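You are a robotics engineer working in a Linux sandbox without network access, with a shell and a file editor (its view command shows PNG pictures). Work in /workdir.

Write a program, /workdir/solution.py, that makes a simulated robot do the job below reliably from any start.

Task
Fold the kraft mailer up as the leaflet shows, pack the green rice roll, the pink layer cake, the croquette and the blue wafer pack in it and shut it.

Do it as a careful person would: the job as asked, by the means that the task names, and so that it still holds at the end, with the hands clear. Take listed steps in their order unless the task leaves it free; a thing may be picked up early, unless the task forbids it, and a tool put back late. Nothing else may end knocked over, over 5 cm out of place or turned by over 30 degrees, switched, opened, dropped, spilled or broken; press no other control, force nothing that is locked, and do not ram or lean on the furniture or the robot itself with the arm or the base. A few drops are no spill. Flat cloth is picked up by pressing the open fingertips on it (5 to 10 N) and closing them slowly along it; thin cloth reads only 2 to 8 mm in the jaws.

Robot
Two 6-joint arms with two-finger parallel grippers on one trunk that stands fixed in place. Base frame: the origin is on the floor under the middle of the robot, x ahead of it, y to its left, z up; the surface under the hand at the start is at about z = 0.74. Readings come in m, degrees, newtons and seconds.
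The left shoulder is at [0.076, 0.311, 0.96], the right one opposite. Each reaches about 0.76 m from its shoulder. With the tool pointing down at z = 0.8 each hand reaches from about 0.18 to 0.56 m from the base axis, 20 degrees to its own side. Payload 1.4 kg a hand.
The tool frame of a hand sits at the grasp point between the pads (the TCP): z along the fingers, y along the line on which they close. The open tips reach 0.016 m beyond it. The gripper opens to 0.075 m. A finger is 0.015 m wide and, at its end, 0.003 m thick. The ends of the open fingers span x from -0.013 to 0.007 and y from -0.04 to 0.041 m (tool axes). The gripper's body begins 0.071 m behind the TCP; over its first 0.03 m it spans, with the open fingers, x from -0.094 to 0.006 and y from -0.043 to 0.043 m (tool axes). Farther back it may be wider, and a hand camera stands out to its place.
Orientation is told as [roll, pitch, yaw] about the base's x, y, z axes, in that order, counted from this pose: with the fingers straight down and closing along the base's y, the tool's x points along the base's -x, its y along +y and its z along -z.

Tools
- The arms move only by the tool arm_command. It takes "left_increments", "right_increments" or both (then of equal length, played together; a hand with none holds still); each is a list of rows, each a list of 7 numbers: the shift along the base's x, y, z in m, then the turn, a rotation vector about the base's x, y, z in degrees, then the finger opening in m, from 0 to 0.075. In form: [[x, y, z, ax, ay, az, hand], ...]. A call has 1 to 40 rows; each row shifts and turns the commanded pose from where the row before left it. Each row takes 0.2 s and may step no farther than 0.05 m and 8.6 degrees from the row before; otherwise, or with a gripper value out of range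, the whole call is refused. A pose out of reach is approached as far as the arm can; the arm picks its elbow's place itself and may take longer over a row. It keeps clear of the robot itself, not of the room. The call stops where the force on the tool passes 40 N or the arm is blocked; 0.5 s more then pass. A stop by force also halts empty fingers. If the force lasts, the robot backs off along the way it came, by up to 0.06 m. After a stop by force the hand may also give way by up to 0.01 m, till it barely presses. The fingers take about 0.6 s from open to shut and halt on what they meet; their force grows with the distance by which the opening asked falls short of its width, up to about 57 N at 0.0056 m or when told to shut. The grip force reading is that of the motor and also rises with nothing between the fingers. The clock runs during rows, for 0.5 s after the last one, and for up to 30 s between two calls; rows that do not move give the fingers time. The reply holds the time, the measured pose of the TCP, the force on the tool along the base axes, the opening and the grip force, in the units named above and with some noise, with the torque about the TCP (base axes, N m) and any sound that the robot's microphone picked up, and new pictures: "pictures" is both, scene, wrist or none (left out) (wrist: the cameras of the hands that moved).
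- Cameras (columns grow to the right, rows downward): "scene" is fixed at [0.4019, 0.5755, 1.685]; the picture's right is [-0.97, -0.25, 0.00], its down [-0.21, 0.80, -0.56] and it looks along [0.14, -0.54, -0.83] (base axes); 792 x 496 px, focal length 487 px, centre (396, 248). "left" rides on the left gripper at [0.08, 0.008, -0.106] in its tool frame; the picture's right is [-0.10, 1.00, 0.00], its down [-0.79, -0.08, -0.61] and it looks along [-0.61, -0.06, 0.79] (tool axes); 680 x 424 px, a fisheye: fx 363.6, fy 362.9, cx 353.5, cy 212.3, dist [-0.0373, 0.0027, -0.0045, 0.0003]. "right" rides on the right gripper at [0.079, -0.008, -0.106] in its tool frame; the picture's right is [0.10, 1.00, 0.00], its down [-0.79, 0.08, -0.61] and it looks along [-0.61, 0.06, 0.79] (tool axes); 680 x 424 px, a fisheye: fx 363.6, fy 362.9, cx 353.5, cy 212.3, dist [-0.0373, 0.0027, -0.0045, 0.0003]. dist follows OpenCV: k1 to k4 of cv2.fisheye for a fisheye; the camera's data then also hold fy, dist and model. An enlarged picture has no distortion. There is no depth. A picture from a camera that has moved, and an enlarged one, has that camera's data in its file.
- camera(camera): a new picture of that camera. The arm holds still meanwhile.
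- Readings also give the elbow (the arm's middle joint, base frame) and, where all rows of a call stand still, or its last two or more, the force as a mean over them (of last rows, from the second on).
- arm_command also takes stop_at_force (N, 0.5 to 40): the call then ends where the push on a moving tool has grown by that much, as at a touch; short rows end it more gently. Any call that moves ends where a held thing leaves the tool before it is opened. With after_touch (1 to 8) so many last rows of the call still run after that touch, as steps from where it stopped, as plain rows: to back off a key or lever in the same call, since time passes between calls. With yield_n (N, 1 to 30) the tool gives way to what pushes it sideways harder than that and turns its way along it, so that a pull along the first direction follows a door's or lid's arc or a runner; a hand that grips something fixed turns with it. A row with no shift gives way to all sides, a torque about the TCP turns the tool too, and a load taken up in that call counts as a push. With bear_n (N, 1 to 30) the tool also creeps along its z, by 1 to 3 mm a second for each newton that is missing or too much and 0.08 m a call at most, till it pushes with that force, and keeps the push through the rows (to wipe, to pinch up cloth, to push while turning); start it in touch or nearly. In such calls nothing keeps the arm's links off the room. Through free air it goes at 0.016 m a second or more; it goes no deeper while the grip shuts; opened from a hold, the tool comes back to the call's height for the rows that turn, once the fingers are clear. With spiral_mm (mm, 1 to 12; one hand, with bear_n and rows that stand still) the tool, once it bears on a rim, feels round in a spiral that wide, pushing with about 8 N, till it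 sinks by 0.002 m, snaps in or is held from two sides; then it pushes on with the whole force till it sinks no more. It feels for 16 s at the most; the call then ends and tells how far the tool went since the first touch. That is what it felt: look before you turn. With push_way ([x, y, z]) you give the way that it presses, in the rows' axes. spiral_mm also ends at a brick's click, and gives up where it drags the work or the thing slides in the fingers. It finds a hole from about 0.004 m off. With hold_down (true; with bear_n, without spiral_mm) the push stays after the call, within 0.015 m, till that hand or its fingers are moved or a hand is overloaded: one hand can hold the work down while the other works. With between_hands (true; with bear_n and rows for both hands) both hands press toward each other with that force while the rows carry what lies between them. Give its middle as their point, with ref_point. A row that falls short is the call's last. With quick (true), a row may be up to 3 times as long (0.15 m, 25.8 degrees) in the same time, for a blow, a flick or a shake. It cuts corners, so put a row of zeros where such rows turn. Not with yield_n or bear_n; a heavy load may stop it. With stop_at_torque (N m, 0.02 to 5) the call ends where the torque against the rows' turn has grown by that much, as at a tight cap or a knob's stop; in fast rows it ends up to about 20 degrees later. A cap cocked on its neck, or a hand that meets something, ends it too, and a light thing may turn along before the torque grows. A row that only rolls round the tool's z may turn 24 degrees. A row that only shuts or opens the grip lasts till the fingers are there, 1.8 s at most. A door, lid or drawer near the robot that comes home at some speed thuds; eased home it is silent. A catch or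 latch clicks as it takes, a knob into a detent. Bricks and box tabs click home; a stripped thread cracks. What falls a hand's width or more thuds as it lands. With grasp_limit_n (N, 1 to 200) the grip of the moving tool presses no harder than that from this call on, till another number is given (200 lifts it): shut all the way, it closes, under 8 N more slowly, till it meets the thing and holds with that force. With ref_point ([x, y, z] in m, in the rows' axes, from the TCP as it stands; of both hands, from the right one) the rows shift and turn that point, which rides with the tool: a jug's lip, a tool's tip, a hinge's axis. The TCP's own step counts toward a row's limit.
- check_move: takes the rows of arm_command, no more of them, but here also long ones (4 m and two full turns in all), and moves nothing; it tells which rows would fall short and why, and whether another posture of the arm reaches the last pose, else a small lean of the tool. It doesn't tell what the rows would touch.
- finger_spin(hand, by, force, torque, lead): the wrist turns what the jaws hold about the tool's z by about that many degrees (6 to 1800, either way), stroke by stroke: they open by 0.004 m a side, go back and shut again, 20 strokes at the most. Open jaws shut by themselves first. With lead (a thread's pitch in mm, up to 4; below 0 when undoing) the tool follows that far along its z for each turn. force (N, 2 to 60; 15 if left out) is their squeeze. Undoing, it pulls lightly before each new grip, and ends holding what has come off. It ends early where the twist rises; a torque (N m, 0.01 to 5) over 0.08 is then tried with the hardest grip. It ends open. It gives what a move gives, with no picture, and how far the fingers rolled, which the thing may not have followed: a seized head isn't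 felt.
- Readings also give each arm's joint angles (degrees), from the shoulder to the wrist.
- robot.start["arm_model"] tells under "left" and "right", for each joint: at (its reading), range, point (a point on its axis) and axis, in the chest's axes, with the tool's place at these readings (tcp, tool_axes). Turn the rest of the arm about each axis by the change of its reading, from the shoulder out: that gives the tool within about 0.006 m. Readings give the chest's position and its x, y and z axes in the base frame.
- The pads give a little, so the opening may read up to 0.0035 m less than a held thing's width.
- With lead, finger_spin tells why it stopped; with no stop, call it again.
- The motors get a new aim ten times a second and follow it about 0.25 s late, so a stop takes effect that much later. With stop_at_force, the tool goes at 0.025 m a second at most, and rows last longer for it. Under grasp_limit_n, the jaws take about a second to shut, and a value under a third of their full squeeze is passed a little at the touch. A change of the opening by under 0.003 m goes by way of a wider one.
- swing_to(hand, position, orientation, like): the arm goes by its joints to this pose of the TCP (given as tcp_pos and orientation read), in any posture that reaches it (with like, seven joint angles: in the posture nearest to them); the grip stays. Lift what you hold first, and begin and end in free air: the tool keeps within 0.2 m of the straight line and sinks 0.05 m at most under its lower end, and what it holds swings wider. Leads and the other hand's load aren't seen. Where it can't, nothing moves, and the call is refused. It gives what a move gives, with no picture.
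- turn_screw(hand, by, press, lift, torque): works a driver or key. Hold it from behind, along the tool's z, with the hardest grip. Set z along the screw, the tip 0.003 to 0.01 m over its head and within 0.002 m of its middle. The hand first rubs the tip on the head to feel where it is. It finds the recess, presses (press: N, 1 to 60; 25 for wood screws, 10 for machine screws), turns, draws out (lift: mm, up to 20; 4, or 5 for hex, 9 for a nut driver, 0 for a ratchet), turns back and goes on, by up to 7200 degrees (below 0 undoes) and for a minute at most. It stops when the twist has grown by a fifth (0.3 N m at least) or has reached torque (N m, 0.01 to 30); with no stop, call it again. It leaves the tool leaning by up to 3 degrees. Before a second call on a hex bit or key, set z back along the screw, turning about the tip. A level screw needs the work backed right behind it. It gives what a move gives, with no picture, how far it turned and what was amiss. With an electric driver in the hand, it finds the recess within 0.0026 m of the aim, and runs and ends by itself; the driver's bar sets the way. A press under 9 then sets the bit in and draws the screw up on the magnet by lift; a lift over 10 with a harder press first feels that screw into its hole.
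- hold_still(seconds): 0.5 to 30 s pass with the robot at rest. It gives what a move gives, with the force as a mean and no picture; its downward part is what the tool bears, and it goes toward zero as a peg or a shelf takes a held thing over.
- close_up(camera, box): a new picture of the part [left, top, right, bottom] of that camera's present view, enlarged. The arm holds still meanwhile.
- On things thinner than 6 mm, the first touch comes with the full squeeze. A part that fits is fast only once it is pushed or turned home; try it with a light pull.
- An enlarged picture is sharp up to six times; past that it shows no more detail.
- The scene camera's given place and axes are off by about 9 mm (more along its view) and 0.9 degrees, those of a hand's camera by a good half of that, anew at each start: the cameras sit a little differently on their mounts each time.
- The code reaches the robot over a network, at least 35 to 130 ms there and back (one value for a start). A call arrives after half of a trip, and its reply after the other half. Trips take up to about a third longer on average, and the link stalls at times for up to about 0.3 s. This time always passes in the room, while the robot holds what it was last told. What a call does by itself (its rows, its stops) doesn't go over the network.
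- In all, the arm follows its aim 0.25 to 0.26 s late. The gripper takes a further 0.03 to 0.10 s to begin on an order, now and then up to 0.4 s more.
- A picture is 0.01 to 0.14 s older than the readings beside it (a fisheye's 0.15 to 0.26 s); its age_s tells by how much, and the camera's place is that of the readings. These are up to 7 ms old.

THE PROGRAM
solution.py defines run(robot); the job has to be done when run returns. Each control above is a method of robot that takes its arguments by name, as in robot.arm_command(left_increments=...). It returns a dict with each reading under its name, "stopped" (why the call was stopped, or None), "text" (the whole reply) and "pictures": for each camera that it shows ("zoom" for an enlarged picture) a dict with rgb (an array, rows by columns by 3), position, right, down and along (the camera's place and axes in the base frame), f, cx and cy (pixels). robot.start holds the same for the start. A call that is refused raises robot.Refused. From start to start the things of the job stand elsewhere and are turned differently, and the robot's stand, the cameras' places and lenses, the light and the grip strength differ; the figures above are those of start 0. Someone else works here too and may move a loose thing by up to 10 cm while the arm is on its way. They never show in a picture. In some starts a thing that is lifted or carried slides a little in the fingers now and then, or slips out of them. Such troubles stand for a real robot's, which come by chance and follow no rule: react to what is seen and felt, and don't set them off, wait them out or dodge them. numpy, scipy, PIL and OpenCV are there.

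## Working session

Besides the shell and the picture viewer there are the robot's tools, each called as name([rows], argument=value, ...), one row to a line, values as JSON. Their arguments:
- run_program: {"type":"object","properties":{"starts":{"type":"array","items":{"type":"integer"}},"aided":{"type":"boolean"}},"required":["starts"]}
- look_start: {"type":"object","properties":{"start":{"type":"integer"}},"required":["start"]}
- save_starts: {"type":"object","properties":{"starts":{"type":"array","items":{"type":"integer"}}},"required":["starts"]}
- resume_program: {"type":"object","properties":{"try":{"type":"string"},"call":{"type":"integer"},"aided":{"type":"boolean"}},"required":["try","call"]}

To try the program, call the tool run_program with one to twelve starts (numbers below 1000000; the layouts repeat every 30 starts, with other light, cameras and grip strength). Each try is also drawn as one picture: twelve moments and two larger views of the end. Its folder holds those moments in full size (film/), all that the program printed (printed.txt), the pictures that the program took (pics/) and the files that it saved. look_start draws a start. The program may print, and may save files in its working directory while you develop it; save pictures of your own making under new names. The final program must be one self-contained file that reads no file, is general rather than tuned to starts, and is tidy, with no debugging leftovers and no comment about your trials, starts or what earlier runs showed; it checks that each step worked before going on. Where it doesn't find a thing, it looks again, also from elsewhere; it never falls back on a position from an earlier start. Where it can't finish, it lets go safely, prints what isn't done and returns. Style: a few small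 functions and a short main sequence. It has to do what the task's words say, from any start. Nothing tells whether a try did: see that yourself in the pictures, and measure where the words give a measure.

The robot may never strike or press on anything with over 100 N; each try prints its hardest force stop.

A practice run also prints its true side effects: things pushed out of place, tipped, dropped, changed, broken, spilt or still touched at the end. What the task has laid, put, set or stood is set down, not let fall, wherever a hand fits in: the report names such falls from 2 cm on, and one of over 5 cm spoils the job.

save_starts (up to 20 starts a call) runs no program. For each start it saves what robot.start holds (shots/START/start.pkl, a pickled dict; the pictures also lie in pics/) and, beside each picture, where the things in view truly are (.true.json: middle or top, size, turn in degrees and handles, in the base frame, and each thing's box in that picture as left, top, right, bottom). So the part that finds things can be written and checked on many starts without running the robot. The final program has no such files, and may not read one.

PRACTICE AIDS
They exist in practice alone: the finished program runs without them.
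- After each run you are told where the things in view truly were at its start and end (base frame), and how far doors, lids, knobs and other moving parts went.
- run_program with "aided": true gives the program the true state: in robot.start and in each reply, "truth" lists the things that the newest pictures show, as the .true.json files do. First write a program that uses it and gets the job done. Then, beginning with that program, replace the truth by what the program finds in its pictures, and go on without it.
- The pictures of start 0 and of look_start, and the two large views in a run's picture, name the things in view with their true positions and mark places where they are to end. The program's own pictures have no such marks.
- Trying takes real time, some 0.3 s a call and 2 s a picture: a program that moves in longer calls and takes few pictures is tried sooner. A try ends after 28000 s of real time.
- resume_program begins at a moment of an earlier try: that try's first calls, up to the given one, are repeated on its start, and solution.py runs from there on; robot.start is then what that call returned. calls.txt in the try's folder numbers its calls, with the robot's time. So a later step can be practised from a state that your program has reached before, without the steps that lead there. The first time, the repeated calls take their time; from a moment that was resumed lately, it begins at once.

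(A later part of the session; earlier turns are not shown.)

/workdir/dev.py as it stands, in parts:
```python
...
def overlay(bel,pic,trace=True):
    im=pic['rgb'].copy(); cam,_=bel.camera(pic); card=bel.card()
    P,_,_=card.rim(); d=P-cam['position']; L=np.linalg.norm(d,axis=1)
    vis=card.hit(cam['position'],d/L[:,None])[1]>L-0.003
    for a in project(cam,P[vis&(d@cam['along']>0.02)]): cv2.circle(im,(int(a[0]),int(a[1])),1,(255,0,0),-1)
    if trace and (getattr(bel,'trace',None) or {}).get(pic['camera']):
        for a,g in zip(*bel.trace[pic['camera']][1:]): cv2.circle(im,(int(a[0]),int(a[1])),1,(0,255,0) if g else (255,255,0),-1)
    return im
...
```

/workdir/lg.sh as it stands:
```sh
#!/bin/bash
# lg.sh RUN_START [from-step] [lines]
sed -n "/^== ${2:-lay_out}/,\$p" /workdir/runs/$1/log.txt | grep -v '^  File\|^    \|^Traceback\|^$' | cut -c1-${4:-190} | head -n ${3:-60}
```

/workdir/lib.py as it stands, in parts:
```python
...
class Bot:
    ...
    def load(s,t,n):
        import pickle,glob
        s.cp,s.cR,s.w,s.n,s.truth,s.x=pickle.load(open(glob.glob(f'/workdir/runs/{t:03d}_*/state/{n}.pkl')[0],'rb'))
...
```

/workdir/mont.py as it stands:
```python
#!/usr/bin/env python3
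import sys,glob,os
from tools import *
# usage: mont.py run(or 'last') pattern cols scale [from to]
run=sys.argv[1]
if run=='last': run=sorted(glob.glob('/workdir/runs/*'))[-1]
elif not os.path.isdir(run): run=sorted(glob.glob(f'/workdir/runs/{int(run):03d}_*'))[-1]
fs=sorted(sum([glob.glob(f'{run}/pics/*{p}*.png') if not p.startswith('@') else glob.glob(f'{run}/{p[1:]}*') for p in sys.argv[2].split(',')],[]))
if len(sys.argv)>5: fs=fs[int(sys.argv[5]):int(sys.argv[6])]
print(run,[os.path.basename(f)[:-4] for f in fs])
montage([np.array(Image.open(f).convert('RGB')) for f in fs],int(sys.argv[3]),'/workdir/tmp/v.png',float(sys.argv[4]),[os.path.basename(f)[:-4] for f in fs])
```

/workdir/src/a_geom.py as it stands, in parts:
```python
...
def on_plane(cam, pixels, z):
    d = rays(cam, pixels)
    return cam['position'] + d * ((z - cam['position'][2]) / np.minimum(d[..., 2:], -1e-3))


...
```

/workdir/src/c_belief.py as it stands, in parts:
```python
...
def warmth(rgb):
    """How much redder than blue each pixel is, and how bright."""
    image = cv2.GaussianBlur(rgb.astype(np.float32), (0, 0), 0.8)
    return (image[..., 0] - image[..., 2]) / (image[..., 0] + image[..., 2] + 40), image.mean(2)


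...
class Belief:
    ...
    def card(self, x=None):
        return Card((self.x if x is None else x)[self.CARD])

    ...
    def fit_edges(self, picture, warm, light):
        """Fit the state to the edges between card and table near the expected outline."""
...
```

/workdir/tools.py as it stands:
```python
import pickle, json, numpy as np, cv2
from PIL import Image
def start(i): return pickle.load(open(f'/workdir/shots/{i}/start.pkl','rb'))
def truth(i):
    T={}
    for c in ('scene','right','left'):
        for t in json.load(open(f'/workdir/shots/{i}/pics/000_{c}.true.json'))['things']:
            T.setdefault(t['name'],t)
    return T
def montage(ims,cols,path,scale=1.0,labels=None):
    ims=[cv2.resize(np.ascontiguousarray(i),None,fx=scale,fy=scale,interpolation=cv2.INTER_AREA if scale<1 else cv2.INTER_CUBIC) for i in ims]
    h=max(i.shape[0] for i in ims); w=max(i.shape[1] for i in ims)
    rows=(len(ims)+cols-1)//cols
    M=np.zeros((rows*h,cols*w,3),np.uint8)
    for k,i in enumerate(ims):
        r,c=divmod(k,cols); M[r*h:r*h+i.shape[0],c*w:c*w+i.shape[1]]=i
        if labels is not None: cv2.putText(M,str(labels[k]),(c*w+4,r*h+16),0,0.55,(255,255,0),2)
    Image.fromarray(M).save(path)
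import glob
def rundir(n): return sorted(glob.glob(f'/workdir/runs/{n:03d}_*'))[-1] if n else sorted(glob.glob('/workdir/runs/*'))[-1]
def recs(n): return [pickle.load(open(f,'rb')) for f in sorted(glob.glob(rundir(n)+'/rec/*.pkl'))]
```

```bash
cd /workdir; cat > tmp/cmd.py <<'E'
import pickle,glob,sys,numpy as np
from scipy.spatial.transform import Rotation
np.set_printoptions(precision=1,suppress=True,linewidth=220)
run,h,a,b=sys.argv[1],sys.argv[2],int(sys.argv[3]),int(sys.argv[4])
st=pickle.load(open(f'/workdir/shots/{int(run.split("start")[1])%30}/start.pkl','rb'))
p=np.array(st[h+'_tcp_pos']); R=Rotation.from_euler('xyz',st[h+'_orientation'],degrees=True)
for n in range(1,b+1):
    r=pickle.load(open(f'/workdir/runs/{run}/rec/{n:04d}.pkl','rb'))
    if r['call']!='arm_command': continue
    rows=r['kw'].get(h+'_increments')
    if r['stopped']: p=np.array(r[h+'_tcp_pos']); R=Rotation.from_euler('xyz',r[h+'_orientation'],degrees=True); continue
    if not rows: continue
    for row in rows: p=p+row[:3]; R=Rotation.from_rotvec(row[3:6],degrees=True)*R
    if n>=a: print(n,len(rows),'cmd',p*1000,R.as_euler('xyz',degrees=True),'read',np.array(r[h+'_tcp_pos'])*1000,np.array(r[h+'_orientation']),'F',r[h+'_wrist_force'])
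E
python3 tmp/cmd.py 079_start25 left 29 56;  python3 tmp/cmd.py 079_start25 left 103 110; echo; python3 tmp/cmd.py 079_start22 left 66 82
```

```text
34 14 cmd [368.9   1.9 746.7] [ -3.2   2.4 -10.3] read [377.5   4.1 757.8] [ -3.6   1.8 -10.3] F [-2.6, 2.3, 5.4]
35 14 cmd [376.7   4.2 748.5] [ -2.5   1.  -10.4] read [377.7  -7.4 759.7] [ -5.    1.4 -10.6] F [5.1, -9.4, 2.5]
36 10 cmd [360.9 -30.2 746.2] [ -6.2   2.3 -11.4] read [375.5 -13.  758.1] [ -3.9   2.2 -10.6] F [2.1, 4.4, 4.9]
37 5 cmd [366.8 -18.9 769.9] [-24.1   0.2 -13.5] read [376.6  -9.7 770.6] [-22.3   0.4 -12.9] F [3.5, -1.2, 0.6]
38 8 cmd [355.5 -55.9 816. ] [-38.7  -0.1 -14.6] read [362.8 -52.9 817.1] [-39.1  -0.4 -14.8] F [-2.5, 1.7, 0.0]
40 3 cmd [368.7   2.6 829.1] [-35.6  -0.1 -13. ] read [372.3   4.1 823.7] [-35.5   0.4 -13. ] F [2.8, -1.5, -2.7]
42 7 cmd [366.6   2.2 745.1] [ -2.8   1.9 -10.2] read [375.6   5.9 757.6] [ -3.3   1.6 -10.2] F [2.2, -0.8, 4.8]
43 14 cmd [373.6   3.6 746.8] [ -2.4   0.7 -10.3] read [374.3  -9.5 759.4] [ -4.8   0.6 -10.6] F [4.2, -6.3, 2.9]
44 10 cmd [358.2 -30.8 744.7] [ -6.1   2.  -11.3] read [372.7 -14.8 758.2] [ -3.9   1.6 -10.4] F [4.4, 0.7, 4.8]
45 5 cmd [364.2 -19.5 768.2] [-24.   -0.2 -13.4] read [374.4  -5.2 770.4] [-21.5  -0.2 -12.3] F [7.6, -2.0, 1.5]
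46 8 cmd [353.  -56.7 814.3] [-38.6  -0.6 -14.4] read [357.4 -50.7 813.6] [-38.6  -0.7 -14.6] F [-7.0, 5.2, 1.7]
48 3 cmd [365.9   1.9 827.2] [-35.5  -0.5 -12.9] read [373.9   2.8 825.4] [-35.5  -0.5 -12.7] F [4.3, -2.0, -1.6]
50 7 cmd [367.7   1.5 744.6] [ -2.8   1.8 -10.2] read [376.4   2.6 757.3] [ -3.5   1.4 -10.3] F [2.5, 0.3, 7.4]
51 14 cmd [374.7   2.9 746.2] [ -2.4   0.6 -10.3] read [374.4 -12.  759.5] [ -4.9   0.3 -10.4] F [3.3, -9.0, 2.9]
52 10 cmd [359.3 -31.6 744.2] [ -6.2   1.9 -11.2] read [371.9 -17.8 758.1] [ -4.2   1.9 -10.4] F [-5.0, 6.1, 6.1]
53 5 cmd [365.3 -20.2 767.8] [-24.   -0.3 -13.3] read [374.2 -12.3 771. ] [-22.4  -0.1 -12.6] F [-0.9, 1.5, 0.9]
54 8 cmd [354.2 -57.4 813.7] [-38.6  -0.7 -14.3] read [361.1 -53.  815.7] [-38.7  -1.  -14.3] F [5.3, -2.7, -1.3]
56 3 cmd [367.    1.2 826.8] [-35.5  -0.6 -12.8] read [375.1   4.7 823.1] [-35.6  -0.6 -12.8] F [3.2, -2.3, -0.5]
103 13 cmd [423.8  -2.1 769.7] [ -6.1  -3.8 -10.4] read [424.7  -1.8 768.2] [ -5.8  -4.  -10.4] F [-8.8, 7.3, 1.2]
104 14 cmd [431.7   0.8 771.2] [ -5.2  -5.3 -10.5] read [431.4   1.8 766.1] [ -4.8  -4.9 -10.4] F [9.1, -7.0, -3.0]
105 10 cmd [414.9 -34.4 768.4] [ -9.   -3.9 -11.2] read [422.3 -16.7 762. ] [ -5.   -4.1 -10.8] F [4.9, 0.4, -0.6]
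106 5 cmd [420.9 -22.8 792.1] [-27.   -5.1 -11.6] read [424.1  -6.5 778.8] [-23.2  -4.6 -11.1] F [-4.2, 4.7, -0.4]
107 8 cmd [409.2 -60.2 839.7] [-41.6  -4.7 -11.6] read [414.9 -46.2 828.3] [-38.1  -4.8 -10.4] F [-9.3, 8.1, 1.0]
109 3 cmd [424.8  -1.4 852.8] [-38.6  -5.  -10.3] read [422.2  -3.1 847. ] [-37.9  -4.8 -10.3] F [1.2, -0.9, -1.3]

66 3 cmd [390.2 182.8 767.9] [-3.8  0.6  6.5] read [392.7 183.4 772.3] [-4.3  0.1  6.9] F [0.4, 0.0, 2.1]
67 14 cmd [393.6 186.3 764.9] [-3.1 -0.1  6.3] read [393.6 185.8 764.4] [-3.1  0.   6.3] F [-3.4, 1.1, 0.2]
68 10 cmd [394.7 152.  762.5] [-7.1  0.7  6. ] read [393.3 167.5 758.3] [-3.7  0.6  6.2] F [3.7, 0.8, -2.2]
69 5 cmd [394.6 162.3 782.9] [-25.6   0.4   5.4] read [392.9 175.5 778. ] [-21.9   0.9   5.9] F [4.0, 1.8, -0.7]
70 16 cmd [401.4  54.  966.4] [-38.5   1.5   5.6] read [402.1  55.9 967.6] [-38.8   1.1   5.9] F [-5.7, 1.5, -1.4]
72 4 cmd [396.6 153.3 944.4] [-37.7   0.4   6.2] read [396.1 153.4 942. ] [-37.1   1.1   6.5] F [-2.7, -2.0, -3.1]
74 7 cmd [389.4 181.6 767.4] [-3.6  0.4  6.4] read [391.6 181.3 771.5] [-4.1  0.   6.5] F [-0.3, 1.0, 1.7]
75 14 cmd [392.8 185.1 764.4] [-2.9 -0.3  6.2] read [394.8 185.2 764.6] [-2.7 -0.3  6.6] F [-0.9, 0.1, 0.1]
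76 10 cmd [393.9 150.9 762. ] [-6.9  0.5  5.9] read [392.2 167.1 758.4] [-3.5  0.6  6.2] F [1.1, 2.5, -1.0]
77 5 cmd [393.7 161.2 782.1] [-25.3   0.3   5.4] read [391.9 174.7 777.2] [-21.5   0.9   6. ] F [1.8, 2.7, -0.2]
78 16 cmd [401.2  52.5 965.5] [-38.3   1.2   5.7] read [401.6  55.1 966.5] [-38.7   0.8   5.8] F [-3.6, 0.4, -1.6]
80 4 cmd [395.6 152.  943. ] [-37.4   0.2   6.2] read [394.1 152.5 940.5] [-37.    0.8   6.5] F [-7.9, -1.7, -1.5]
82 7 cmd [388.8 181.3 767.2] [-3.6  0.5  6.5] read [390.6 182.2 771. ] [-4.1  0.1  6.8] F [1.2, 0.5, 1.7]
```

```bash
cd /workdir; python3 - <<'E'
import pickle,glob,re
seen=0
for f in sorted(glob.glob('runs/079_*/rec/*.pkl')):
    import os
    if os.path.getsize(f)>200000: continue
    r=pickle.load(open(f,'rb'))
    if 'out of reach' in r['text'] or r['stopped']:
        print(f,[l for l in r['text'].split('\n') if 'out of reach' in l or 'stopped' in l])
E
```

```text
runs/079_start0/rec/0185.pkl ['stopped in row 22 (right hand): the held thing left the tool; the commanded pose is now the measured one']
runs/079_start0/rec/0287.pkl ['stopped in row 17 (left hand): the force on the tool passed its limit at 40 N (the readings are from after the stop); the commanded pose is now the measured one']
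runs/079_start0/rec/0289.pkl ["left hand out of reach, approached as far as the arm can: row 3 (row 3: the arm can't take that pose from this posture; short by 0.009 m and 0.0 degrees)", 'stopped in row 3 (left hand): the force on the tool passed its limit at 40 N (the readings are from after the stop); the commanded pose is now the measured one']
runs/079_start11/rec/0164.pkl ['stopped in row 18 (left hand): the force on the tool passed its limit at 40 N (the readings are from after the stop); the commanded pose is now the measured one']
runs/079_start11/rec/0166.pkl ["left hand out of reach, approached as far as the arm can: row 3 (row 3: the arm would meet the robot's body; short by 0.006 m and 0.0 degrees)"]
runs/079_start11/rec/0177.pkl ['stopped in row 18 (left hand): the force on the tool passed its limit at 40 N (the readings are from after the stop); the commanded pose is now the measured one']
runs/079_start11/rec/0179.pkl ["left hand out of reach, approached as far as the arm can: row 4 (row 4: the arm would meet the robot's body; short by 0.014 m and 0.0 degrees)"]
runs/079_start25/rec/0015.pkl ["left hand out of reach, approached as far as the arm can: row 16 (row 16: the arm would meet the robot's body; short by 0.009 m and 0.0 degrees)"]
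runs/079_start25/rec/0088.pkl ['stopped in row 7 (left hand): the force on the tool passed its limit at 40 N (the readings are from after the stop); the commanded pose is now the measured one']
runs/079_start25/rec/0195.pkl ["right hand out of reach, approached as far as the arm can: row 9 (row 9: the arm would meet the robot's body; short by 0.02 m and 5.0 degrees)"]
runs/079_start29/rec/0279.pkl ['left hand out of reach, approached as far as the arm can: row 2 (row 2: the arm would meet the other arm; short by 0.005 m and 4.0 degrees)']
runs/079_start29/rec/0281.pkl ['left hand out of reach, approached as far as the arm can: row 1 (row 1: the arm would meet the other arm; short by 0.044 m and 5.0 degrees)']
runs/079_start29/rec/0283.pkl ['left hand out of reach, approached as far as the arm can: row 1 (row 1: the arm would meet the other arm; short by 0.01 m and 0.0 degrees)']
runs/079_start29/rec/0284.pkl ['left hand out of reach, approached as far as the arm can: row 1 (row 1: the arm would meet the other arm; short by 0.009 m and 1.0 degrees)']
runs/079_start29/rec/0290.pkl ['left hand out of reach, approached as far as the arm can: row 15 (row 15: the arm would meet the other arm; short by 0.001 m and 6.0 degrees)']
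runs/079_start29/rec/0292.pkl ['left hand out of reach, approached as far as the arm can: row 1 (row 1: the arm would meet the other arm; short by 0.019 m and 1.0 degrees)']
runs/079_start29/rec/0293.pkl ['left hand out of reach, approached as far as the arm can: row 1 (row 1: the arm would meet the other arm; short by 0.009 m and 0.0 degrees)']
runs/079_start29/rec/0294.pkl ['left hand out of reach, approached as far as the arm can: row 1 (row 1: the arm would meet the other arm; short by 0.015 m and 1.0 degrees)']
runs/079_start29/rec/0295.pkl ['left hand out of reach, approached as far as the arm can: row 1 (row 1: the arm would meet the other arm; short by 0.003 m and 0.0 degrees)']
runs/079_start29/rec/0296.pkl ['left hand out of reach, approached as far as the arm can: row 1 (row 1: the arm would meet the other arm; short by 0.017 m and 1.0 degrees)']
runs/079_start29/rec/0309.pkl ['left hand out of reach, approached as far as the arm can: row 15 (row 15: the arm would meet the other arm; short by 0.001 m and 6.0 degrees)']
runs/079_start29/rec/0311.pkl ['left hand out of reach, approached as far as the arm can: row 1 (row 1: the arm would meet the other arm; short by 0.022 m and 0.0 degrees)']
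runs/079_start29/rec/0312.pkl ['left hand out of reach, approached as far as the arm can: row 1 (row 1: the arm would meet the other arm; short by 0.009 m and 0.0 degrees)']
runs/079_start29/rec/0313.pkl ['left hand out of reach, approached as far as the arm can: row 1 (row 1: the arm would meet the other arm; short by 0.014 m and 0.0 degrees)']
runs/079_start29/rec/0315.pkl ['left hand out of reach, approached as far as the arm can: row 1 (row 1: the arm would meet the other arm; short by 0.014 m and 1.0 degrees)']
runs/079_start8/rec/0110.pkl ['left hand out of reach, approached as far as the arm can: row 7 (row 7: the arm would meet the other arm; short by 0.014 m and 0.0 degrees)']
```

```bash
cd /workdir; python3 tmp/cmd.py 079_start25 left 10 33; echo; python3 tmp/cmd.py 079_start8 left 105 120; echo;  python3 tmp/cmd.py 079_start25 right 190 200; echo; python3 tmp/cmd.py 079_start29 left 275 300
```

```text
13 14 cmd [425.  -77.6 771.6] [-15.7  -7.4  -1.6] read [426.8 -79.2 775.2] [-16.1  -7.8  -1.6] F [8.0, -4.8, -1.8]
14 5 cmd [425.  -77.7 753.6] [-15.7  -7.4  -1.6] read [426.4 -79.3 764.6] [-16.1  -7.8  -1.5] F [0.3, 0.2, 3.5]
15 16 cmd [ 258.1 -111.6  740. ] [-9.8  0.1 -3.3] read [ 296.9 -120.4  765.3] [-12.8  -5.4  -1.6] F [3.8, 1.4, 10.1]
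16 3 cmd [ 257.3 -111.9  795.4] [-9.9 -0.2 -3.2] read [ 263.8 -104.8  786.8] [-8.2  0.  -3.2] F [-0.2, 0.2, -2.8]
17 14 cmd [349.8 192.5 973.4] [  7.6   4.8 -92.4] read [356.8 191.4 975.8] [  7.4   4.4 -92.3] F [0.1, -0.5, -0.2]
21 14 cmd [332.2 -85.  745.4] [-9.   2.6 -3.6] read [341.  -82.7 761.2] [-9.8  2.2 -3.7] F [4.7, -2.4, 8.9]
22 5 cmd [332.2 -85.  727.4] [-9.   2.6 -3.6] read [341.1 -82.2 759.8] [-10.2   2.6  -3.6] F [-1.9, 3.0, 10.7]
23 13 cmd [273.8  10.3 708.2] [-2.8  5.2 -3.9] read [326.  -53.9 758.7] [-17.6  -3.5  -2.7] F [5.3, -6.3, 14.2]
24 5 cmd [284.2 -49.6 788.7] [-9.8  1.6 -3.6] read [289.1 -42.5 780.8] [-8.6  2.1 -3.7] F [-0.8, 1.1, -1.6]
25 14 cmd [350.3 191.6 973.5] [  7.6   4.6 -92.3] read [356.3 194.7 971.8] [  7.6   4.4 -92.2] F [4.8, -4.5, 2.9]

110 7 cmd [ 436.9 -116.5  872.8] [  24.6  -27.  -115.2] read [ 440.7 -117.4  856.5] [  24.6  -27.1 -115.1] F [2.2, -1.8, -1.6]
111 6 cmd [362.2 108.7 994.9] [  4.6  -0.1 -90.7] read [361.2 107.  976.5] [  4.3   0.1 -91. ] F [-0.5, -0.7, -1.9]
113 13 cmd [502.8 -27.3 803.5] [  41.5  -19.3 -145.1] read [502.1 -26.2 790.3] [  41.5  -19.5 -145.3] F [5.5, -1.8, -2.0]
114 10 cmd [462.7 -97.6 800.6] [  43.1  -18.7 -144.8] read [463.3 -98.1 788.9] [  43.5  -18.7 -145.5] F [-3.5, 4.3, 1.8]
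116 9 cmd [452.7  31.7 857.1] [  41.3  -19.3 -145.2] read [453.9  29.8 841.5] [  41.3  -19.1 -145. ] F [3.7, -3.0, -2.4]
118 11 cmd [340.5 -12.5 801.7] [  -5.   -23.7 -101.7] read [337.6  -7.5 790.4] [  -5.8  -23.5 -101.2] F [-4.8, 5.5, 0.6]
119 11 cmd [362.  -87.2 803.4] [  -6.2  -24.8 -101.6] read [373.4 -85.8 788.7] [  -4.9  -24.7 -101.9] F [3.9, 0.3, -0.4]

195 9 cmd [ 242.5 -180.8  828.5] [-43.9 -15.4  77.5] read [ 243.8 -200.3  836.9] [-42.7 -11.8  77.8] F [2.4, 0.1, -3.2]
196 4 cmd [ 296.7 -153.3  770.6] [-44.6 -19.6  77.2] read [ 297.9 -175.3  780.1] [-43.7 -15.6  77.5] F [-3.9, -0.2, 4.8]
197 5 cmd [ 296.7 -153.3  770.6] [-44.6 -19.6  77.2] read [ 298.6 -174.7  778.7] [-43.9 -15.8  77.6] F [-1.2, -0.4, -0.1]
198 12 cmd [ 318.7 -178.9  780.4] [  2.  -24.4  56.8] read [ 327.4 -193.1  794.2] [  0.7 -24.   60.6] F [0.1, 0.2, 2.8]
199 13 cmd [ 313.  -202.6  779. ] [  2.7 -25.5  71. ] read [ 326.  -217.8  793.9] [ -0.2 -24.9  75.6] F [2.5, -0.4, 1.0]

276 12 cmd [451.4 -83.8 820.4] [ -9.7 -23.3  32.8] read [452.2 -81.6 823.6] [ -9.6 -23.3  32.7] F [3.8, -4.0, 0.1]
278 1 cmd [451.4 -83.8 820.4] [ -9.7 -23.3  32.8] read [451.1 -82.6 822.9] [ -9.6 -23.3  32.5] F [-2.9, 3.1, 0.3]
279 2 cmd [457.4 -95.4 818.8] [-10.5 -33.2  36. ] read [456.8 -90.3 822.6] [-10.3 -29.6  34.8] F [-6.7, 8.8, -0.5]
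281 1 cmd [ 460.4 -106.9  777. ] [-10.5 -36.9  33.1] read [456.9 -90.8 822.5] [-10.3 -29.6  34.8] F [-1.9, 3.6, -0.5]
283 9 cmd [ 467.5 -120.7  714.7] [-11.1 -37.1  33.7] read [457.5 -90.4 822.7] [-10.4 -29.6  34.9] F [5.0, -6.2, 0.4]
284 2 cmd [ 471.2 -131.7  701.3] [-10.4 -37.2  33.4] read [457.  -90.9 822.2] [-10.4 -29.6  34.8] F [0.8, 0.7, 1.0]
285 12 cmd [391.  340.8 877.1] [-1.6 -6.5 -2.8] read [374.7 380.4 994.4] [ 0.   0.3 -0.3] F [-6.7, -1.9, -4.5]
287 12 cmd [ 467.5 -133.6  699.4] [ -9.9 -30.8  27.1] read [451.4 -92.6 819.4] [ -9.5 -23.5  28.3] F [1.5, -1.0, -0.4]
289 1 cmd [ 467.5 -133.6  699.4] [ -9.9 -30.8  27.1] read [450.9 -93.1 819. ] [ -9.5 -23.5  28.2] F [-4.9, 6.5, -0.6]
290 21 cmd [ 483.3 -139.7  702.5] [  23.2  -12.7 -125.7] read [462.4 -96.7 816.5] [ 15.8 -16.8 -73.1] F [4.0, -3.8, -0.4]
292 2 cmd [ 475.7 -156.7  667.2] [  20.7  -11.9 -124.9] read [462.3 -96.6 816.4] [ 15.8 -16.8 -73.1] F [2.3, -2.3, -0.1]
293 7 cmd [ 473.9 -180.5  624.1] [  20.3  -11.6 -124.7] read [462.3 -96.6 816.4] [ 15.8 -16.8 -73.1] F [2.4, -2.0, -0.5]
294 10 cmd [ 426.1 -160.3  567.8] [  16.9  -11.4 -124. ] read [462.3 -96.6 816.4] [ 15.8 -16.8 -73.1] F [2.5, -2.3, 0.4]
295 3 cmd [ 425.8 -161.6  570.3] [  17.4  -11.3 -124. ] read [461.4 -95.9 816.6] [ 15.7 -16.7 -73.2] F [5.5, -6.9, -0.7]
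296 8 cmd [ 396.8 -147.   681.7] [  17.7  -11.3 -123.9] read [461.4 -95.7 816.3] [ 15.7 -16.7 -73.2] F [3.7, -2.9, 0.3]
299 9 cmd [290.4 208.8 834.7] [  -6.2  -13.  -138.5] read [355.9 253.3 971.5] [ -0.7  -0.8 -90.6] F [-1.6, 0.7, -1.0]
```

```bash
cd /workdir; ./lg.sh 079_start8 raise_back 60 200; echo; ./lg.sh 079_start11 raise_front 40 200
```

```text
== raise_back 54
60 r107 0.95 E(364,-33,173) T-E(6,-3,-1) front 38/42
scoop 4
68 r119 0.94 E(365,-32,173) T-E(5,-3,-1) back 18/18
72 peek E(365,-32,173) T-E(5,-3,-1) back 160/18 lid -28/-0 beL -66/1 beR -66/0 | tip [ 3. 19. 20.] aim [-0. 14. 12.] F [ 1.  5. 10.]
78 l51 r85 0.99 E(364,-33,173) T-E(6,-2,-1) back 94/90 lid -11/-6 beR -36/-6
== turn_round 78
86 r164 0.98 E(422,-128,243) T-E(3,-1,-1) tilt1 front 78/78 back 89/89 beL -36/-9
91 l183 r183 0.96 E(423,-127,243) T-E(3,-3,-0)
== raise_front 91
97 l179 0.94 E(406,-135,257) T-E(2,-3,-1) front 88/90 beR -28/-6
104 peek E(406,-135,257) T-E(3,-3,-1) front 165/90 feL -81/-0 beL -36/-10 feR -78/1 beR -28/-6 | tip [71. -1. 22.] aim [66.  5. 25.] F [ 3. -9. 19.]
106 r63 0.96 E(408,-134,257) T-E(1,-4,-1) front 98/97 feL -46/-44 beL -36/-10 feR -44/-45
  ! 110  left hand out of reach, approached as far as the arm can: row 7 (row 7: the arm would meet the other arm; short by 0.014 m and 0.0
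== first_ears 111
112 l196 0.95 E(406,-131,257) T-E(3,-7,-1) front 89/91 beR -28/-7
115 peek E(406,-131,257) T-E(3,-7,-1) beL -36/-10 | tip [-51.  52.  25.] aim [-51.  46.  15.] F [-3. -4.  2.]
117 l145 0.93 E(407,-133,257) T-E(2,-5,-1) beL -36/86
120 peek E(407,-133,257) T-E(2,-5,-0) feL 172/-45 beL -36/86 beR -28/-5 | tip [-49. -50.  27.] aim [-51. -45.  27.] F [-1.  4. -0.]
122 l117 0.93 E(407,-134,257) T-E(2,-4,-0) feL 89/86 beL -36/86
== second_ears 124
126 l121 r137 0.95 E(405,-136,257) T-E(3,-2,-1) beL -36/86
131 r119 0.98>0.98 JUMP {'back': -15} E(402,-133,258) T-E(2,-4,-1) back 88/69 beL -35/86
  MISS 131 right 0.015 [ -19.   15.  125.   25.   54. -118.]
134 peek E(402,-133,258) T-E(7,-5,-1) back 82/69 beR -31/-9 | tip [51. 58. 20.] aim [51. 55. 18.] F [ 1. -3.  1.]
  MISS 134 right 0.009 [ -16.    4.  144.   13.   49. -118.]
136 r97 0.91>0.95 JUMP {'back ear R': -113} E(403,-135,257) T-E(5,-3,-0)
  MISS 136 right 0.010 [ -17.   12.  136.   14.   49. -118.]
139 peek E(403,-135,257) T-E(5,-2,-0) beR -36/-29 | tip [51. 56. 22.] aim [51. 48. 16.] F [ 2. -4.  3.]
  MISS 139 right 0.010 [ -17.    4.  146.   11.   49. -118.]
141 r89 0.90>0.96 JUMP {'back ear R': -128} E(401,-134,257) T-E(7,-3,-0)
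  MISS 141 right 0.008 [ -17.   12.  138.   12.   49. -118.]
144 peek E(401,-134,257) T-E(6,-3,-0) back 90/85 | tip [51. 55. 21.] aim [51. 47. 16.] F [ 3. -4.  2.]
  MISS 144 right 0.009 [ -17.    4.  147.   10.   49. -118.]
146 r84 0.91>0.95 JUMP {'back': 0, 'back ear R': -120} E(402,-134,257) T-E(5,-3,-0)
RETRY second_ears the right back ear did not stay folded
  MISS 149 right 0.007 [ -20.   -2.  145.   20.   48. -118.]
  MISS 151 right 0.033 [ -26.  -11.  131.   50.   53. -118.]
155 l214 r143 s168 0.82 E(403,-135,258) T-E(4,-2,-1) feL 89/82
157 l219 r143 0.97 E(404,-134,258) T-E(3,-3,-1)
162 r138 0.98 E(399,-132,258) T-E(4,-4,-0) beL -32/86
  MISS 162 right 0.010 [ -16.   25.  118.   19.   49. -118.]
165 peek E(399,-132,258) T-E(3,-2,-0) | tip [50. 53. 22.] aim [51. 45. 15.] F [ 2. -2.  1.]
  MISS 165 right 0.013 [ -17.    5.  147.   10.   48. -118.]
167 r54 0.90>0.94 JUMP {'back': -23, 'back ear R': -105} E(397,-134,258) T-E(5,0,0) beR -36/-18
  MISS 167 right 0.018 [ -18.   11.  140.   12.   48. -118.]
170 peek E(397,-134,258) T-E(7,-1,1) back 82/73 beR -33/-18 | tip [50. 58. 20.] aim [51. 53. 18.] F [ 1. -4.  2.]
  MISS 170 right 0.012 [ -17.    4.  145.   13.   49. -118.]
172 r101 0.90>0.96 JUMP {'back ear R': -120} E(398,-134,258) T-E(6,-1,0)
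  MISS 172 right 0.012 [ -17.   11.  137.   14.   49. -118.]
175 peek E(398,-134,258) T-E(5,-0,0) back 87/83 beR -36/-32 | tip [51. 56. 21.] aim [51. 48. 16.] F [ 2. -4.  1.]
  MISS 175 right 0.013 [ -17.    4.  147.   11.   48. -118.]
177 r89 0.90>0.96 JUMP {'back ear R': -120} E(401,-133,258) T-E(2,-1,-0)
RETRY second_ears the right back ear did not stay folded
  MISS 180 right 0.009 [ -20.   -1.  145.   21.   48. -118.]
  MISS 182 right 0.034 [ -27.  -10.  131.   51.   53. -118.]
186 l220 r148 s166 0.82 E(400,-132,259) T-E(3,-2,-1)
188 l225 r150 0.97 E(400,-131,259) T-E(3,-3,-1)
193 r137 1.00 E(394,-130,259) T-E(4,-3,-0) beL -32/86
  MISS 193 right 0.003 [ -15.   19.  118.   26.   55. -118.]

== raise_front 83
89 r188 0.85 E(425,52,-86) T-E(3,2,1) front 89/87 back 84/114
96 peek E(425,52,-86) T-E(7,3,-0) front 165/87 back 84/114 feL -80/0 feR -81/0 | tip [-69.  -1.  24.] aim [-66.   5.  25.] F [-2. -7. 19.]
98 l75 0.96 E(425,52,-86) T-E(7,3,0) front 98/98 back 84/114 feL -46/-44 feR -46/-46
== first_ears 103
104 r186 0.85 E(427,48,-87) T-E(6,7,1) front 90/90 back 84/114
107 peek E(427,48,-87) T-E(10,15,3) back 83/114 | tip [51. 46. 16.] aim [51. 35.  7.] F [ 2. -3.  1.]
109 r180 0.77>0.92 JUMP {'y': 8, 'back': -30, 'back ear R': -98} E(429,59,-85) T-E(7,3,0)
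112 peek E(429,59,-85) T-E(7,8,2) back 74/84 beR 163/-13 | tip [52. 55. 20.] aim [51. 48. 16.] F [ 3. -5.  2.]
114 r182 0.98 E(429,62,-84) T-E(6,4,0) beR 82/85
117 peek E(429,62,-84) T-E(6,3,0) feR 172/-45 | tip [ 48. -50.  25.] aim [ 51. -45.  27.] F [-2.  6. -0.]
119 r164 0.99 E(430,63,-85) T-E(5,2,1) feR 89/84
== second_ears 121
123 l176 r162 0.97 E(429,63,-83) T-E(6,1,0)
128 l178 0.96 E(430,62,-84) T-E(5,2,1)
131 peek E(430,62,-84) T-E(5,-4,-1) back 67/74 beL 172/-14 | tip [-51.  55.  19.] aim [-51.  52.  17.] F [-2. -4.  2.]
133 l178 0.99 E(430,57,-84) T-E(5,2,0) beL 88/86
136 peek E(430,57,-84) T-E(5,2,0) feL 172/-45 | tip [-52. -48.  26.] aim [-51. -44.  27.] F [0. 3. 1.]
138 l102 0.99 E(430,57,-84) T-E(5,2,0) feL 89/85
== first_side 138
145 r174 0.74>0.92 JUMP {'back': 23} E(431,49,-85) T-E(4,9,0) back 91/116 beL 92/90
RETRY first_side the fingers did not catch the right wall
160 l111 r169 s198 0.84 E(433,53,-84) T-E(4,3,0) feL 84/84 tR 11/-0
  ! 164 stopped in row 18 (left hand): the force on the tool passed its limit at 40 N (the reading 
RETRY first_side a hand was stopped on its way
  ! 166  left hand out of reach, approached as far as the arm can: row 3 (row 3: the arm would meet the robot's body; short by 0.006 m and 
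173 l157 r175 s188 0.84 E(435,51,-85) T-E(5,3,1) tR 11/0
  ! 177 stopped in row 18 (left hand): the force on the tool passed its limit at 40 N (the reading 
RETRY first_side a hand was stopped on its way
  ! 179  left hand out of reach, approached as far as the arm can: row 4 (row 4: the arm would meet the robot's body; short by 0.014 m and 
186 l141 r174 s199 0.84 E(438,50,-85) T-E(4,4,0) tR 11/1
FAILED a hand was stopped on its way
```

```bash
cd /workdir; ./lg.sh 079_start11 raise_back 16 200; python3 mont.py runs/079_start11 @ov/0083,@ov/0145 3 0.75
```

```text
== raise_back 46
52 l116 0.93 E(380,-32,0) T-E(6,2,1) front 37/40
scoop 1
60 l126 0.96 E(380,-35,-0) T-E(7,3,0) back 17/17
64 peek E(380,-35,-0) T-E(7,3,0) back 151/17 lid -14/-1 beL -28/0 beR -28/1 | tip [ 0. 16. 28.] aim [-0. 14. 12.] F [-2.  5. 11.]
70 l115 r62 0.99 E(382,-34,-0) T-E(4,2,0) back 89/88 lid 0/1 beL -14/-10
== turn_round 70
78 l153 0.98 E(433,50,-71) T-E(4,2,1) front 78/78 back 85/86 beR -14/-11
83 l122 r167 0.75>0.75 JUMP {'back': 30} E(435,50,-70) T-E(5,2,0)
== raise_front 83
89 r188 0.85 E(425,52,-86) T-E(3,2,1) front 89/87 back 84/114
96 peek E(425,52,-86) T-E(7,3,-0) front 165/87 back 84/114 feL -80/0 feR -81/0 | tip [-69.  -1.  24.] aim [-66.   5.  25.] F [-2. -7. 19.]
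98 l75 0.96 E(425,52,-86) T-E(7,3,0) front 98/98 back 84/114 feL -46/-44 feR -46/-46
== first_ears 103
104 r186 0.85 E(427,48,-87) T-E(6,7,1) front 90/90 back 84/114
107 peek E(427,48,-87) T-E(10,15,3) back 83/114 | tip [51. 46. 16.] aim [51. 35.  7.] F [ 2. -3.  1.]
runs/079_start11 ['0083_left', '0083_right', '0145_right']
```

View /workdir/tmp/v.png

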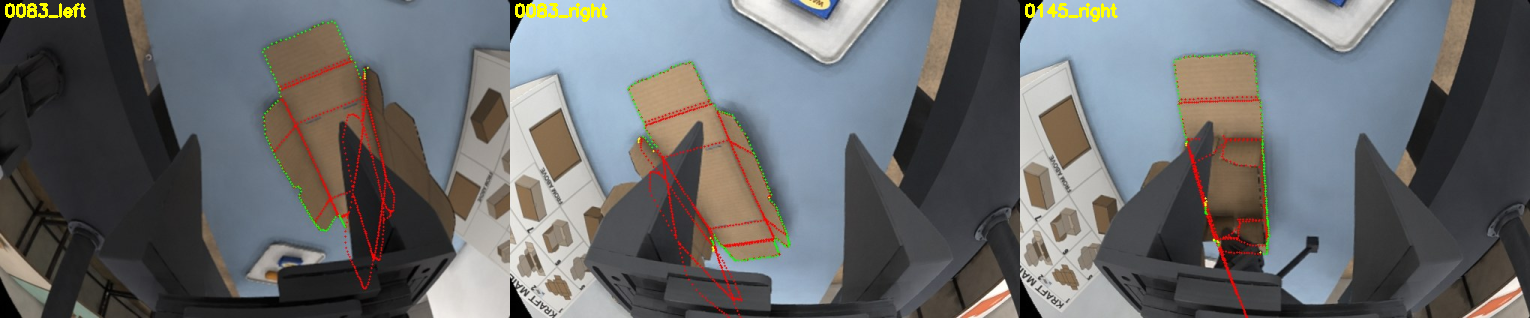

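```bash
cd /workdir; cat > tmp/sc.py <<'E'
import sys; sys.path.insert(0,'/workdir')
from dev import *
import dev
from tools import montage
bel,pics,unsure,truth=pickle.load(open(f'/workdir/runs/{sys.argv[1]}/bp/{int(sys.argv[2]):04d}.pkl','rb'))
print({k:round(v) for k,v in bel.card().angle.items()},unsure, 'edge',bel.table_edge)
print('sd',np.degrees(np.sqrt(np.diag(bel.P)))[56:].round(1))
views=[(p,*warmth(p['rgb'])) for p in pics]
bel.trace={}
ims=[]
for v in views:
    bel.fit_edges(*v); print({k:round(v) for k,v in bel.card().angle.items() if abs(v)>3})
for v in views:
    cam,votes=bel.votes(*v)
    im=overlay(bel,v[0]); vv=cv2.resize(np.sign(votes),im.shape[1::-1],interpolation=cv2.INTER_NEAREST)
    im2=im.copy(); im2[vv>0]=im2[vv>0]*0.5+[120,120,0]; im2[vv<0]=im2[vv<0]*0.5+[0,0,120]; ims+=[im2]
montage(ims,3,'/workdir/tmp/v.png',0.9,['']*len(ims))
E
python3 tmp/sc.py 079_start11 83
```

```text
{'front': 50, 'back': 86, 'lid': 0, 'tuck': 0, 'front ear L': 0, 'back ear L': -13, 'outer L': -1, 'top L': 0, 'inner L': 0, 'wing L': 1, 'front ear R': -1, 'back ear R': -11, 'outer R': 0, 'top R': 0, 'inner R': 0, 'wing R': 1} ['front', 'back'] edge 0.16400000000000006
sd [3.7 8.  1.4 1.7 1.6 1.4 1.5 1.7 2.5 2.5 1.4 1.6 2.4 1.7 2.4 2.4 2. ]
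{'front': 49, 'back': 85, 'back ear L': -13, 'back ear R': -11}
{'front': 49, 'back': 85, 'back ear L': -14, 'back ear R': -13}
```

View /workdir/tmp/v.png

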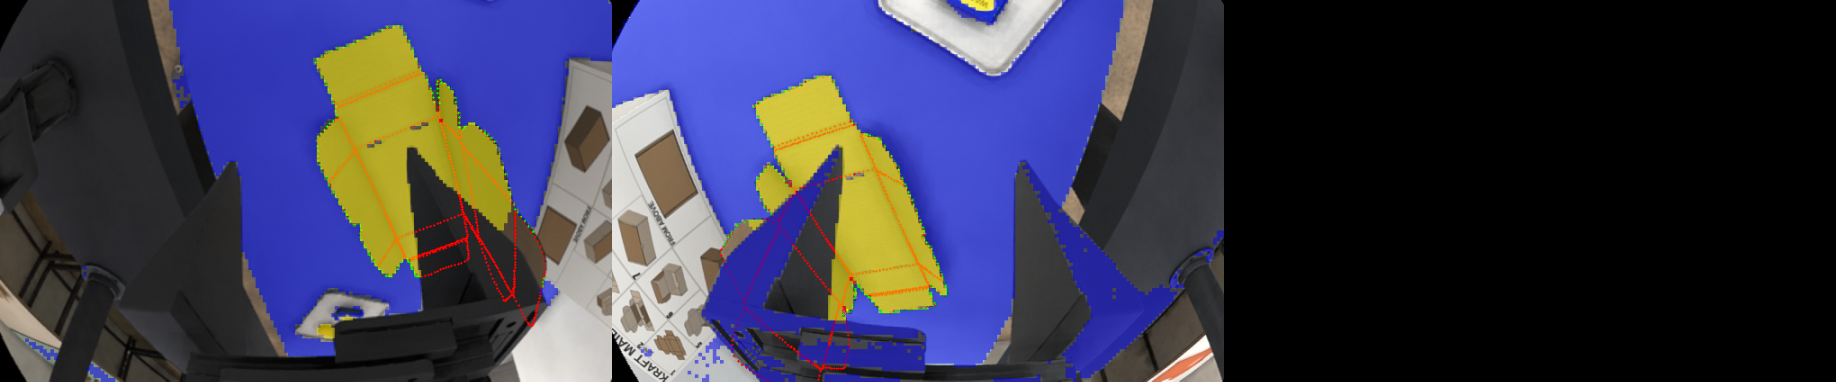

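```bash
cd /workdir; ls runs | tail -40 | tr '\n' ' '; df -h /workdir | tail -1; cat > tmp/st.py <<'E'
import sys; sys.path.insert(0,'/workdir')
from dev import *
for s in range(30):
    st=pickle.load(open(f'/workdir/shots/{s}/start.pkl','rb')); out=[]
    for c in ('left','right','scene'):
        p=st['pictures'][c]; w,l=warmth(p['rgb'])
        x,y,_=on_plane(p,np.indices(w.shape)[::-1].transpose(1,2,0)+0.5,TABLE).transpose(2,0,1)
        area=(x>0.33)&(x<0.7)&(np.abs(y)<0.55)&(l>80)
        t=area&(w<0.0)
        o='%s T %.2f/%3.0f n%2.0f'%(c[0],np.median(w[t]) if t.any() else 9,np.median(l[t]) if t.any() else 0,t.mean()*100)
        k=area&(w>0.09)
        o+=' K %.2f/%3.0f'%(np.median(w[k]) if k.any() else 9,np.median(l[k]) if k.any() else 0)
        if c!='scene':
            f=np.s_[290:310,510:550] if c=='left' else np.s_[290:310,155:195]
            o+=' F %5.2f/%3.0f'%(np.median(w[f]),np.median(l[f]))
        out.append(o)
    print(s,' | '.join(out))
E
python3 tmp/st.py
```

```text
055_start15 056_start15 057_start15 058_start15 059_start15 060_start15 061_start15 062_start15 063_start15 064_start15 065_start15 066_start15 067_start15 068_start15 069_start15 070_start15 071_start15 072_start0 072_start3 073_start0 074_start0 075_start0 075_start22 075_start29 075_start8 076_start0 076_start22 076_start25 076_start29 077_start0 077_start22 077_start29 077_start8 078_start29 079_start0 079_start11 079_start22 079_start25 079_start29 079_start8 /dev/vda        252G  4.9G   77G   6% /
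0 l T -0.09/144 n18 K 0.18/124 F -0.02/ 35 | r T -0.08/125 n25 K 0.20/ 99 F  0.01/ 29 | s T -0.07/145 n 8 K 0.20/117
1 l T -0.07/174 n15 K 0.20/144 F  0.01/ 53 | r T -0.09/143 n20 K 0.19/116 F -0.01/ 42 | s T -0.08/113 n 8 K 0.19/ 92
2 l T -0.06/123 n17 K 0.22/108 F  0.02/ 38 | r T -0.11/144 n15 K 0.17/120 F -0.02/ 49 | s T -0.13/135 n10 K 0.16/117
3 l T -0.09/155 n19 K 0.19/127 F -0.01/ 49 | r T -0.07/156 n15 K 0.21/129 F  0.02/ 43 | s T -0.07/165 n11 K 0.20/135
4 l T -0.09/128 n15 K 0.19/112 F -0.00/ 35 | r T -0.10/144 n23 K 0.19/125 F -0.01/ 48 | s T -0.11/144 n 4 K 0.17/122
5 l T -0.12/137 n23 K 0.17/119 F -0.03/ 30 | r T -0.08/142 n16 K 0.20/121 F  0.01/ 44 | s T -0.09/145 n 7 K 0.19/118
6 l T -0.10/149 n18 K 0.18/126 F -0.03/ 46 | r T -0.14/148 n16 K 0.14/119 F -0.06/ 34 | s T -0.10/152 n10 K 0.18/120
7 l T -0.09/153 n14 K 0.19/126 F  0.02/ 44 | r T -0.10/137 n21 K 0.19/108 F  0.01/ 38 | s T -0.09/151 n10 K 0.19/125
8 l T -0.07/170 n21 K 0.21/151 F  0.03/ 51 | r T -0.01/136 n 4 K 0.26/115 F  0.09/ 38 | s T -0.05/161 n 8 K 0.23/136
9 l T -0.12/133 n24 K 0.17/117 F -0.02/ 40 | r T -0.06/137 n15 K 0.22/121 F  0.04/ 41 | s T -0.08/175 n11 K 0.20/134
10 l T -0.14/125 n22 K 0.14/106 F -0.05/ 34 | r T -0.12/128 n18 K 0.16/108 F -0.04/ 39 | s T -0.16/191 n15 K 0.13/145
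11 l T -0.10/139 n22 K 0.19/114 F -0.01/ 37 | r T -0.11/179 n15 K 0.18/138 F -0.03/ 47 | s T -0.08/127 n 7 K 0.21/108
12 l T -0.10/178 n17 K 0.19/148 F  0.01/ 44 | r T -0.11/140 n19 K 0.17/115 F -0.02/ 50 | s T -0.08/132 n12 K 0.20/109
13 l T -0.14/140 n28 K 0.13/115 F -0.05/ 43 | r T -0.07/160 n15 K 0.21/136 F  0.01/ 53 | s T -0.07/161 n11 K 0.21/134
14 l T -0.14/176 n34 K 0.15/146 F -0.05/ 53 | r T -0.09/153 n27 K 0.20/123 F -0.01/ 42 | s T -0.11/149 n10 K 0.17/128
15 l T -0.10/176 n17 K 0.18/144 F  0.01/ 47 | r T -0.02/151 n20 K 0.25/136 F  0.06/ 54 | s T -0.11/163 n13 K 0.16/132
16 l T -0.14/172 n13 K 0.15/145 F -0.04/ 48 | r T -0.08/137 n23 K 0.20/109 F  0.00/ 35 | s T -0.09/151 n 8 K 0.19/124
17 l T -0.08/134 n21 K 0.19/108 F  0.01/ 37 | r T -0.09/118 n17 K 0.19/ 96 F -0.00/ 34 | s T -0.10/136 n 9 K 0.18/111
18 l T -0.12/136 n19 K 0.17/119 F -0.04/ 39 | r T -0.13/142 n18 K 0.16/104 F -0.05/ 34 | s T -0.13/135 n11 K 0.15/115
19 l T -0.07/134 n23 K 0.21/116 F  0.02/ 42 | r T -0.08/130 n17 K 0.21/109 F  0.01/ 38 | s T -0.10/148 n 9 K 0.19/123
20 l T -0.08/171 n27 K 0.21/149 F  0.01/ 57 | r T -0.07/140 n17 K 0.21/117 F  0.02/ 43 | s T -0.07/147 n 8 K 0.21/117
21 l T -0.08/159 n23 K 0.20/134 F  0.02/ 48 | r T -0.07/157 n17 K 0.20/129 F  0.02/ 62 | s T -0.09/143 n 9 K 0.19/117
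22 l T -0.09/138 n13 K 0.19/116 F  0.00/ 36 | r T -0.08/149 n22 K 0.20/122 F  0.02/ 51 | s T -0.09/129 n11 K 0.20/106
23 l T -0.08/191 n19 K 0.21/166 F  0.01/ 57 | r T -0.09/162 n14 K 0.20/137 F  0.01/ 52 | s T -0.08/142 n10 K 0.21/117
24 l T -0.08/155 n20 K 0.20/131 F  0.01/ 46 | r T -0.12/129 n20 K 0.17/106 F -0.03/ 39 | s T -0.10/146 n 9 K 0.18/111
25 l T -0.09/141 n27 K 0.19/120 F -0.01/ 44 | r T -0.13/162 n19 K 0.16/129 F -0.04/ 44 | s T -0.10/146 n12 K 0.18/122
26 l T -0.11/165 n18 K 0.16/139 F -0.02/ 49 | r T -0.13/201 n23 K 0.15/166 F -0.04/ 70 | s T -0.10/186 n 8 K 0.17/156
27 l T -0.08/159 n28 K 0.19/136 F -0.01/ 45 | r T -0.08/147 n 7 K 0.20/125 F  0.02/ 56 | s T -0.09/164 n 9 K 0.19/140
28 l T -0.11/132 n11 K 0.16/102 F -0.02/ 40 | r T -0.17/136 n24 K 0.12/108 F -0.07/ 35 | s T -0.17/161 n10 K 0.11/124
29 l T -0.08/150 n21 K 0.21/122 F  0.01/ 41 | r T -0.05/149 n12 K 0.23/119 F  0.04/ 38 | s T -0.07/146 n 9 K 0.21/125
```

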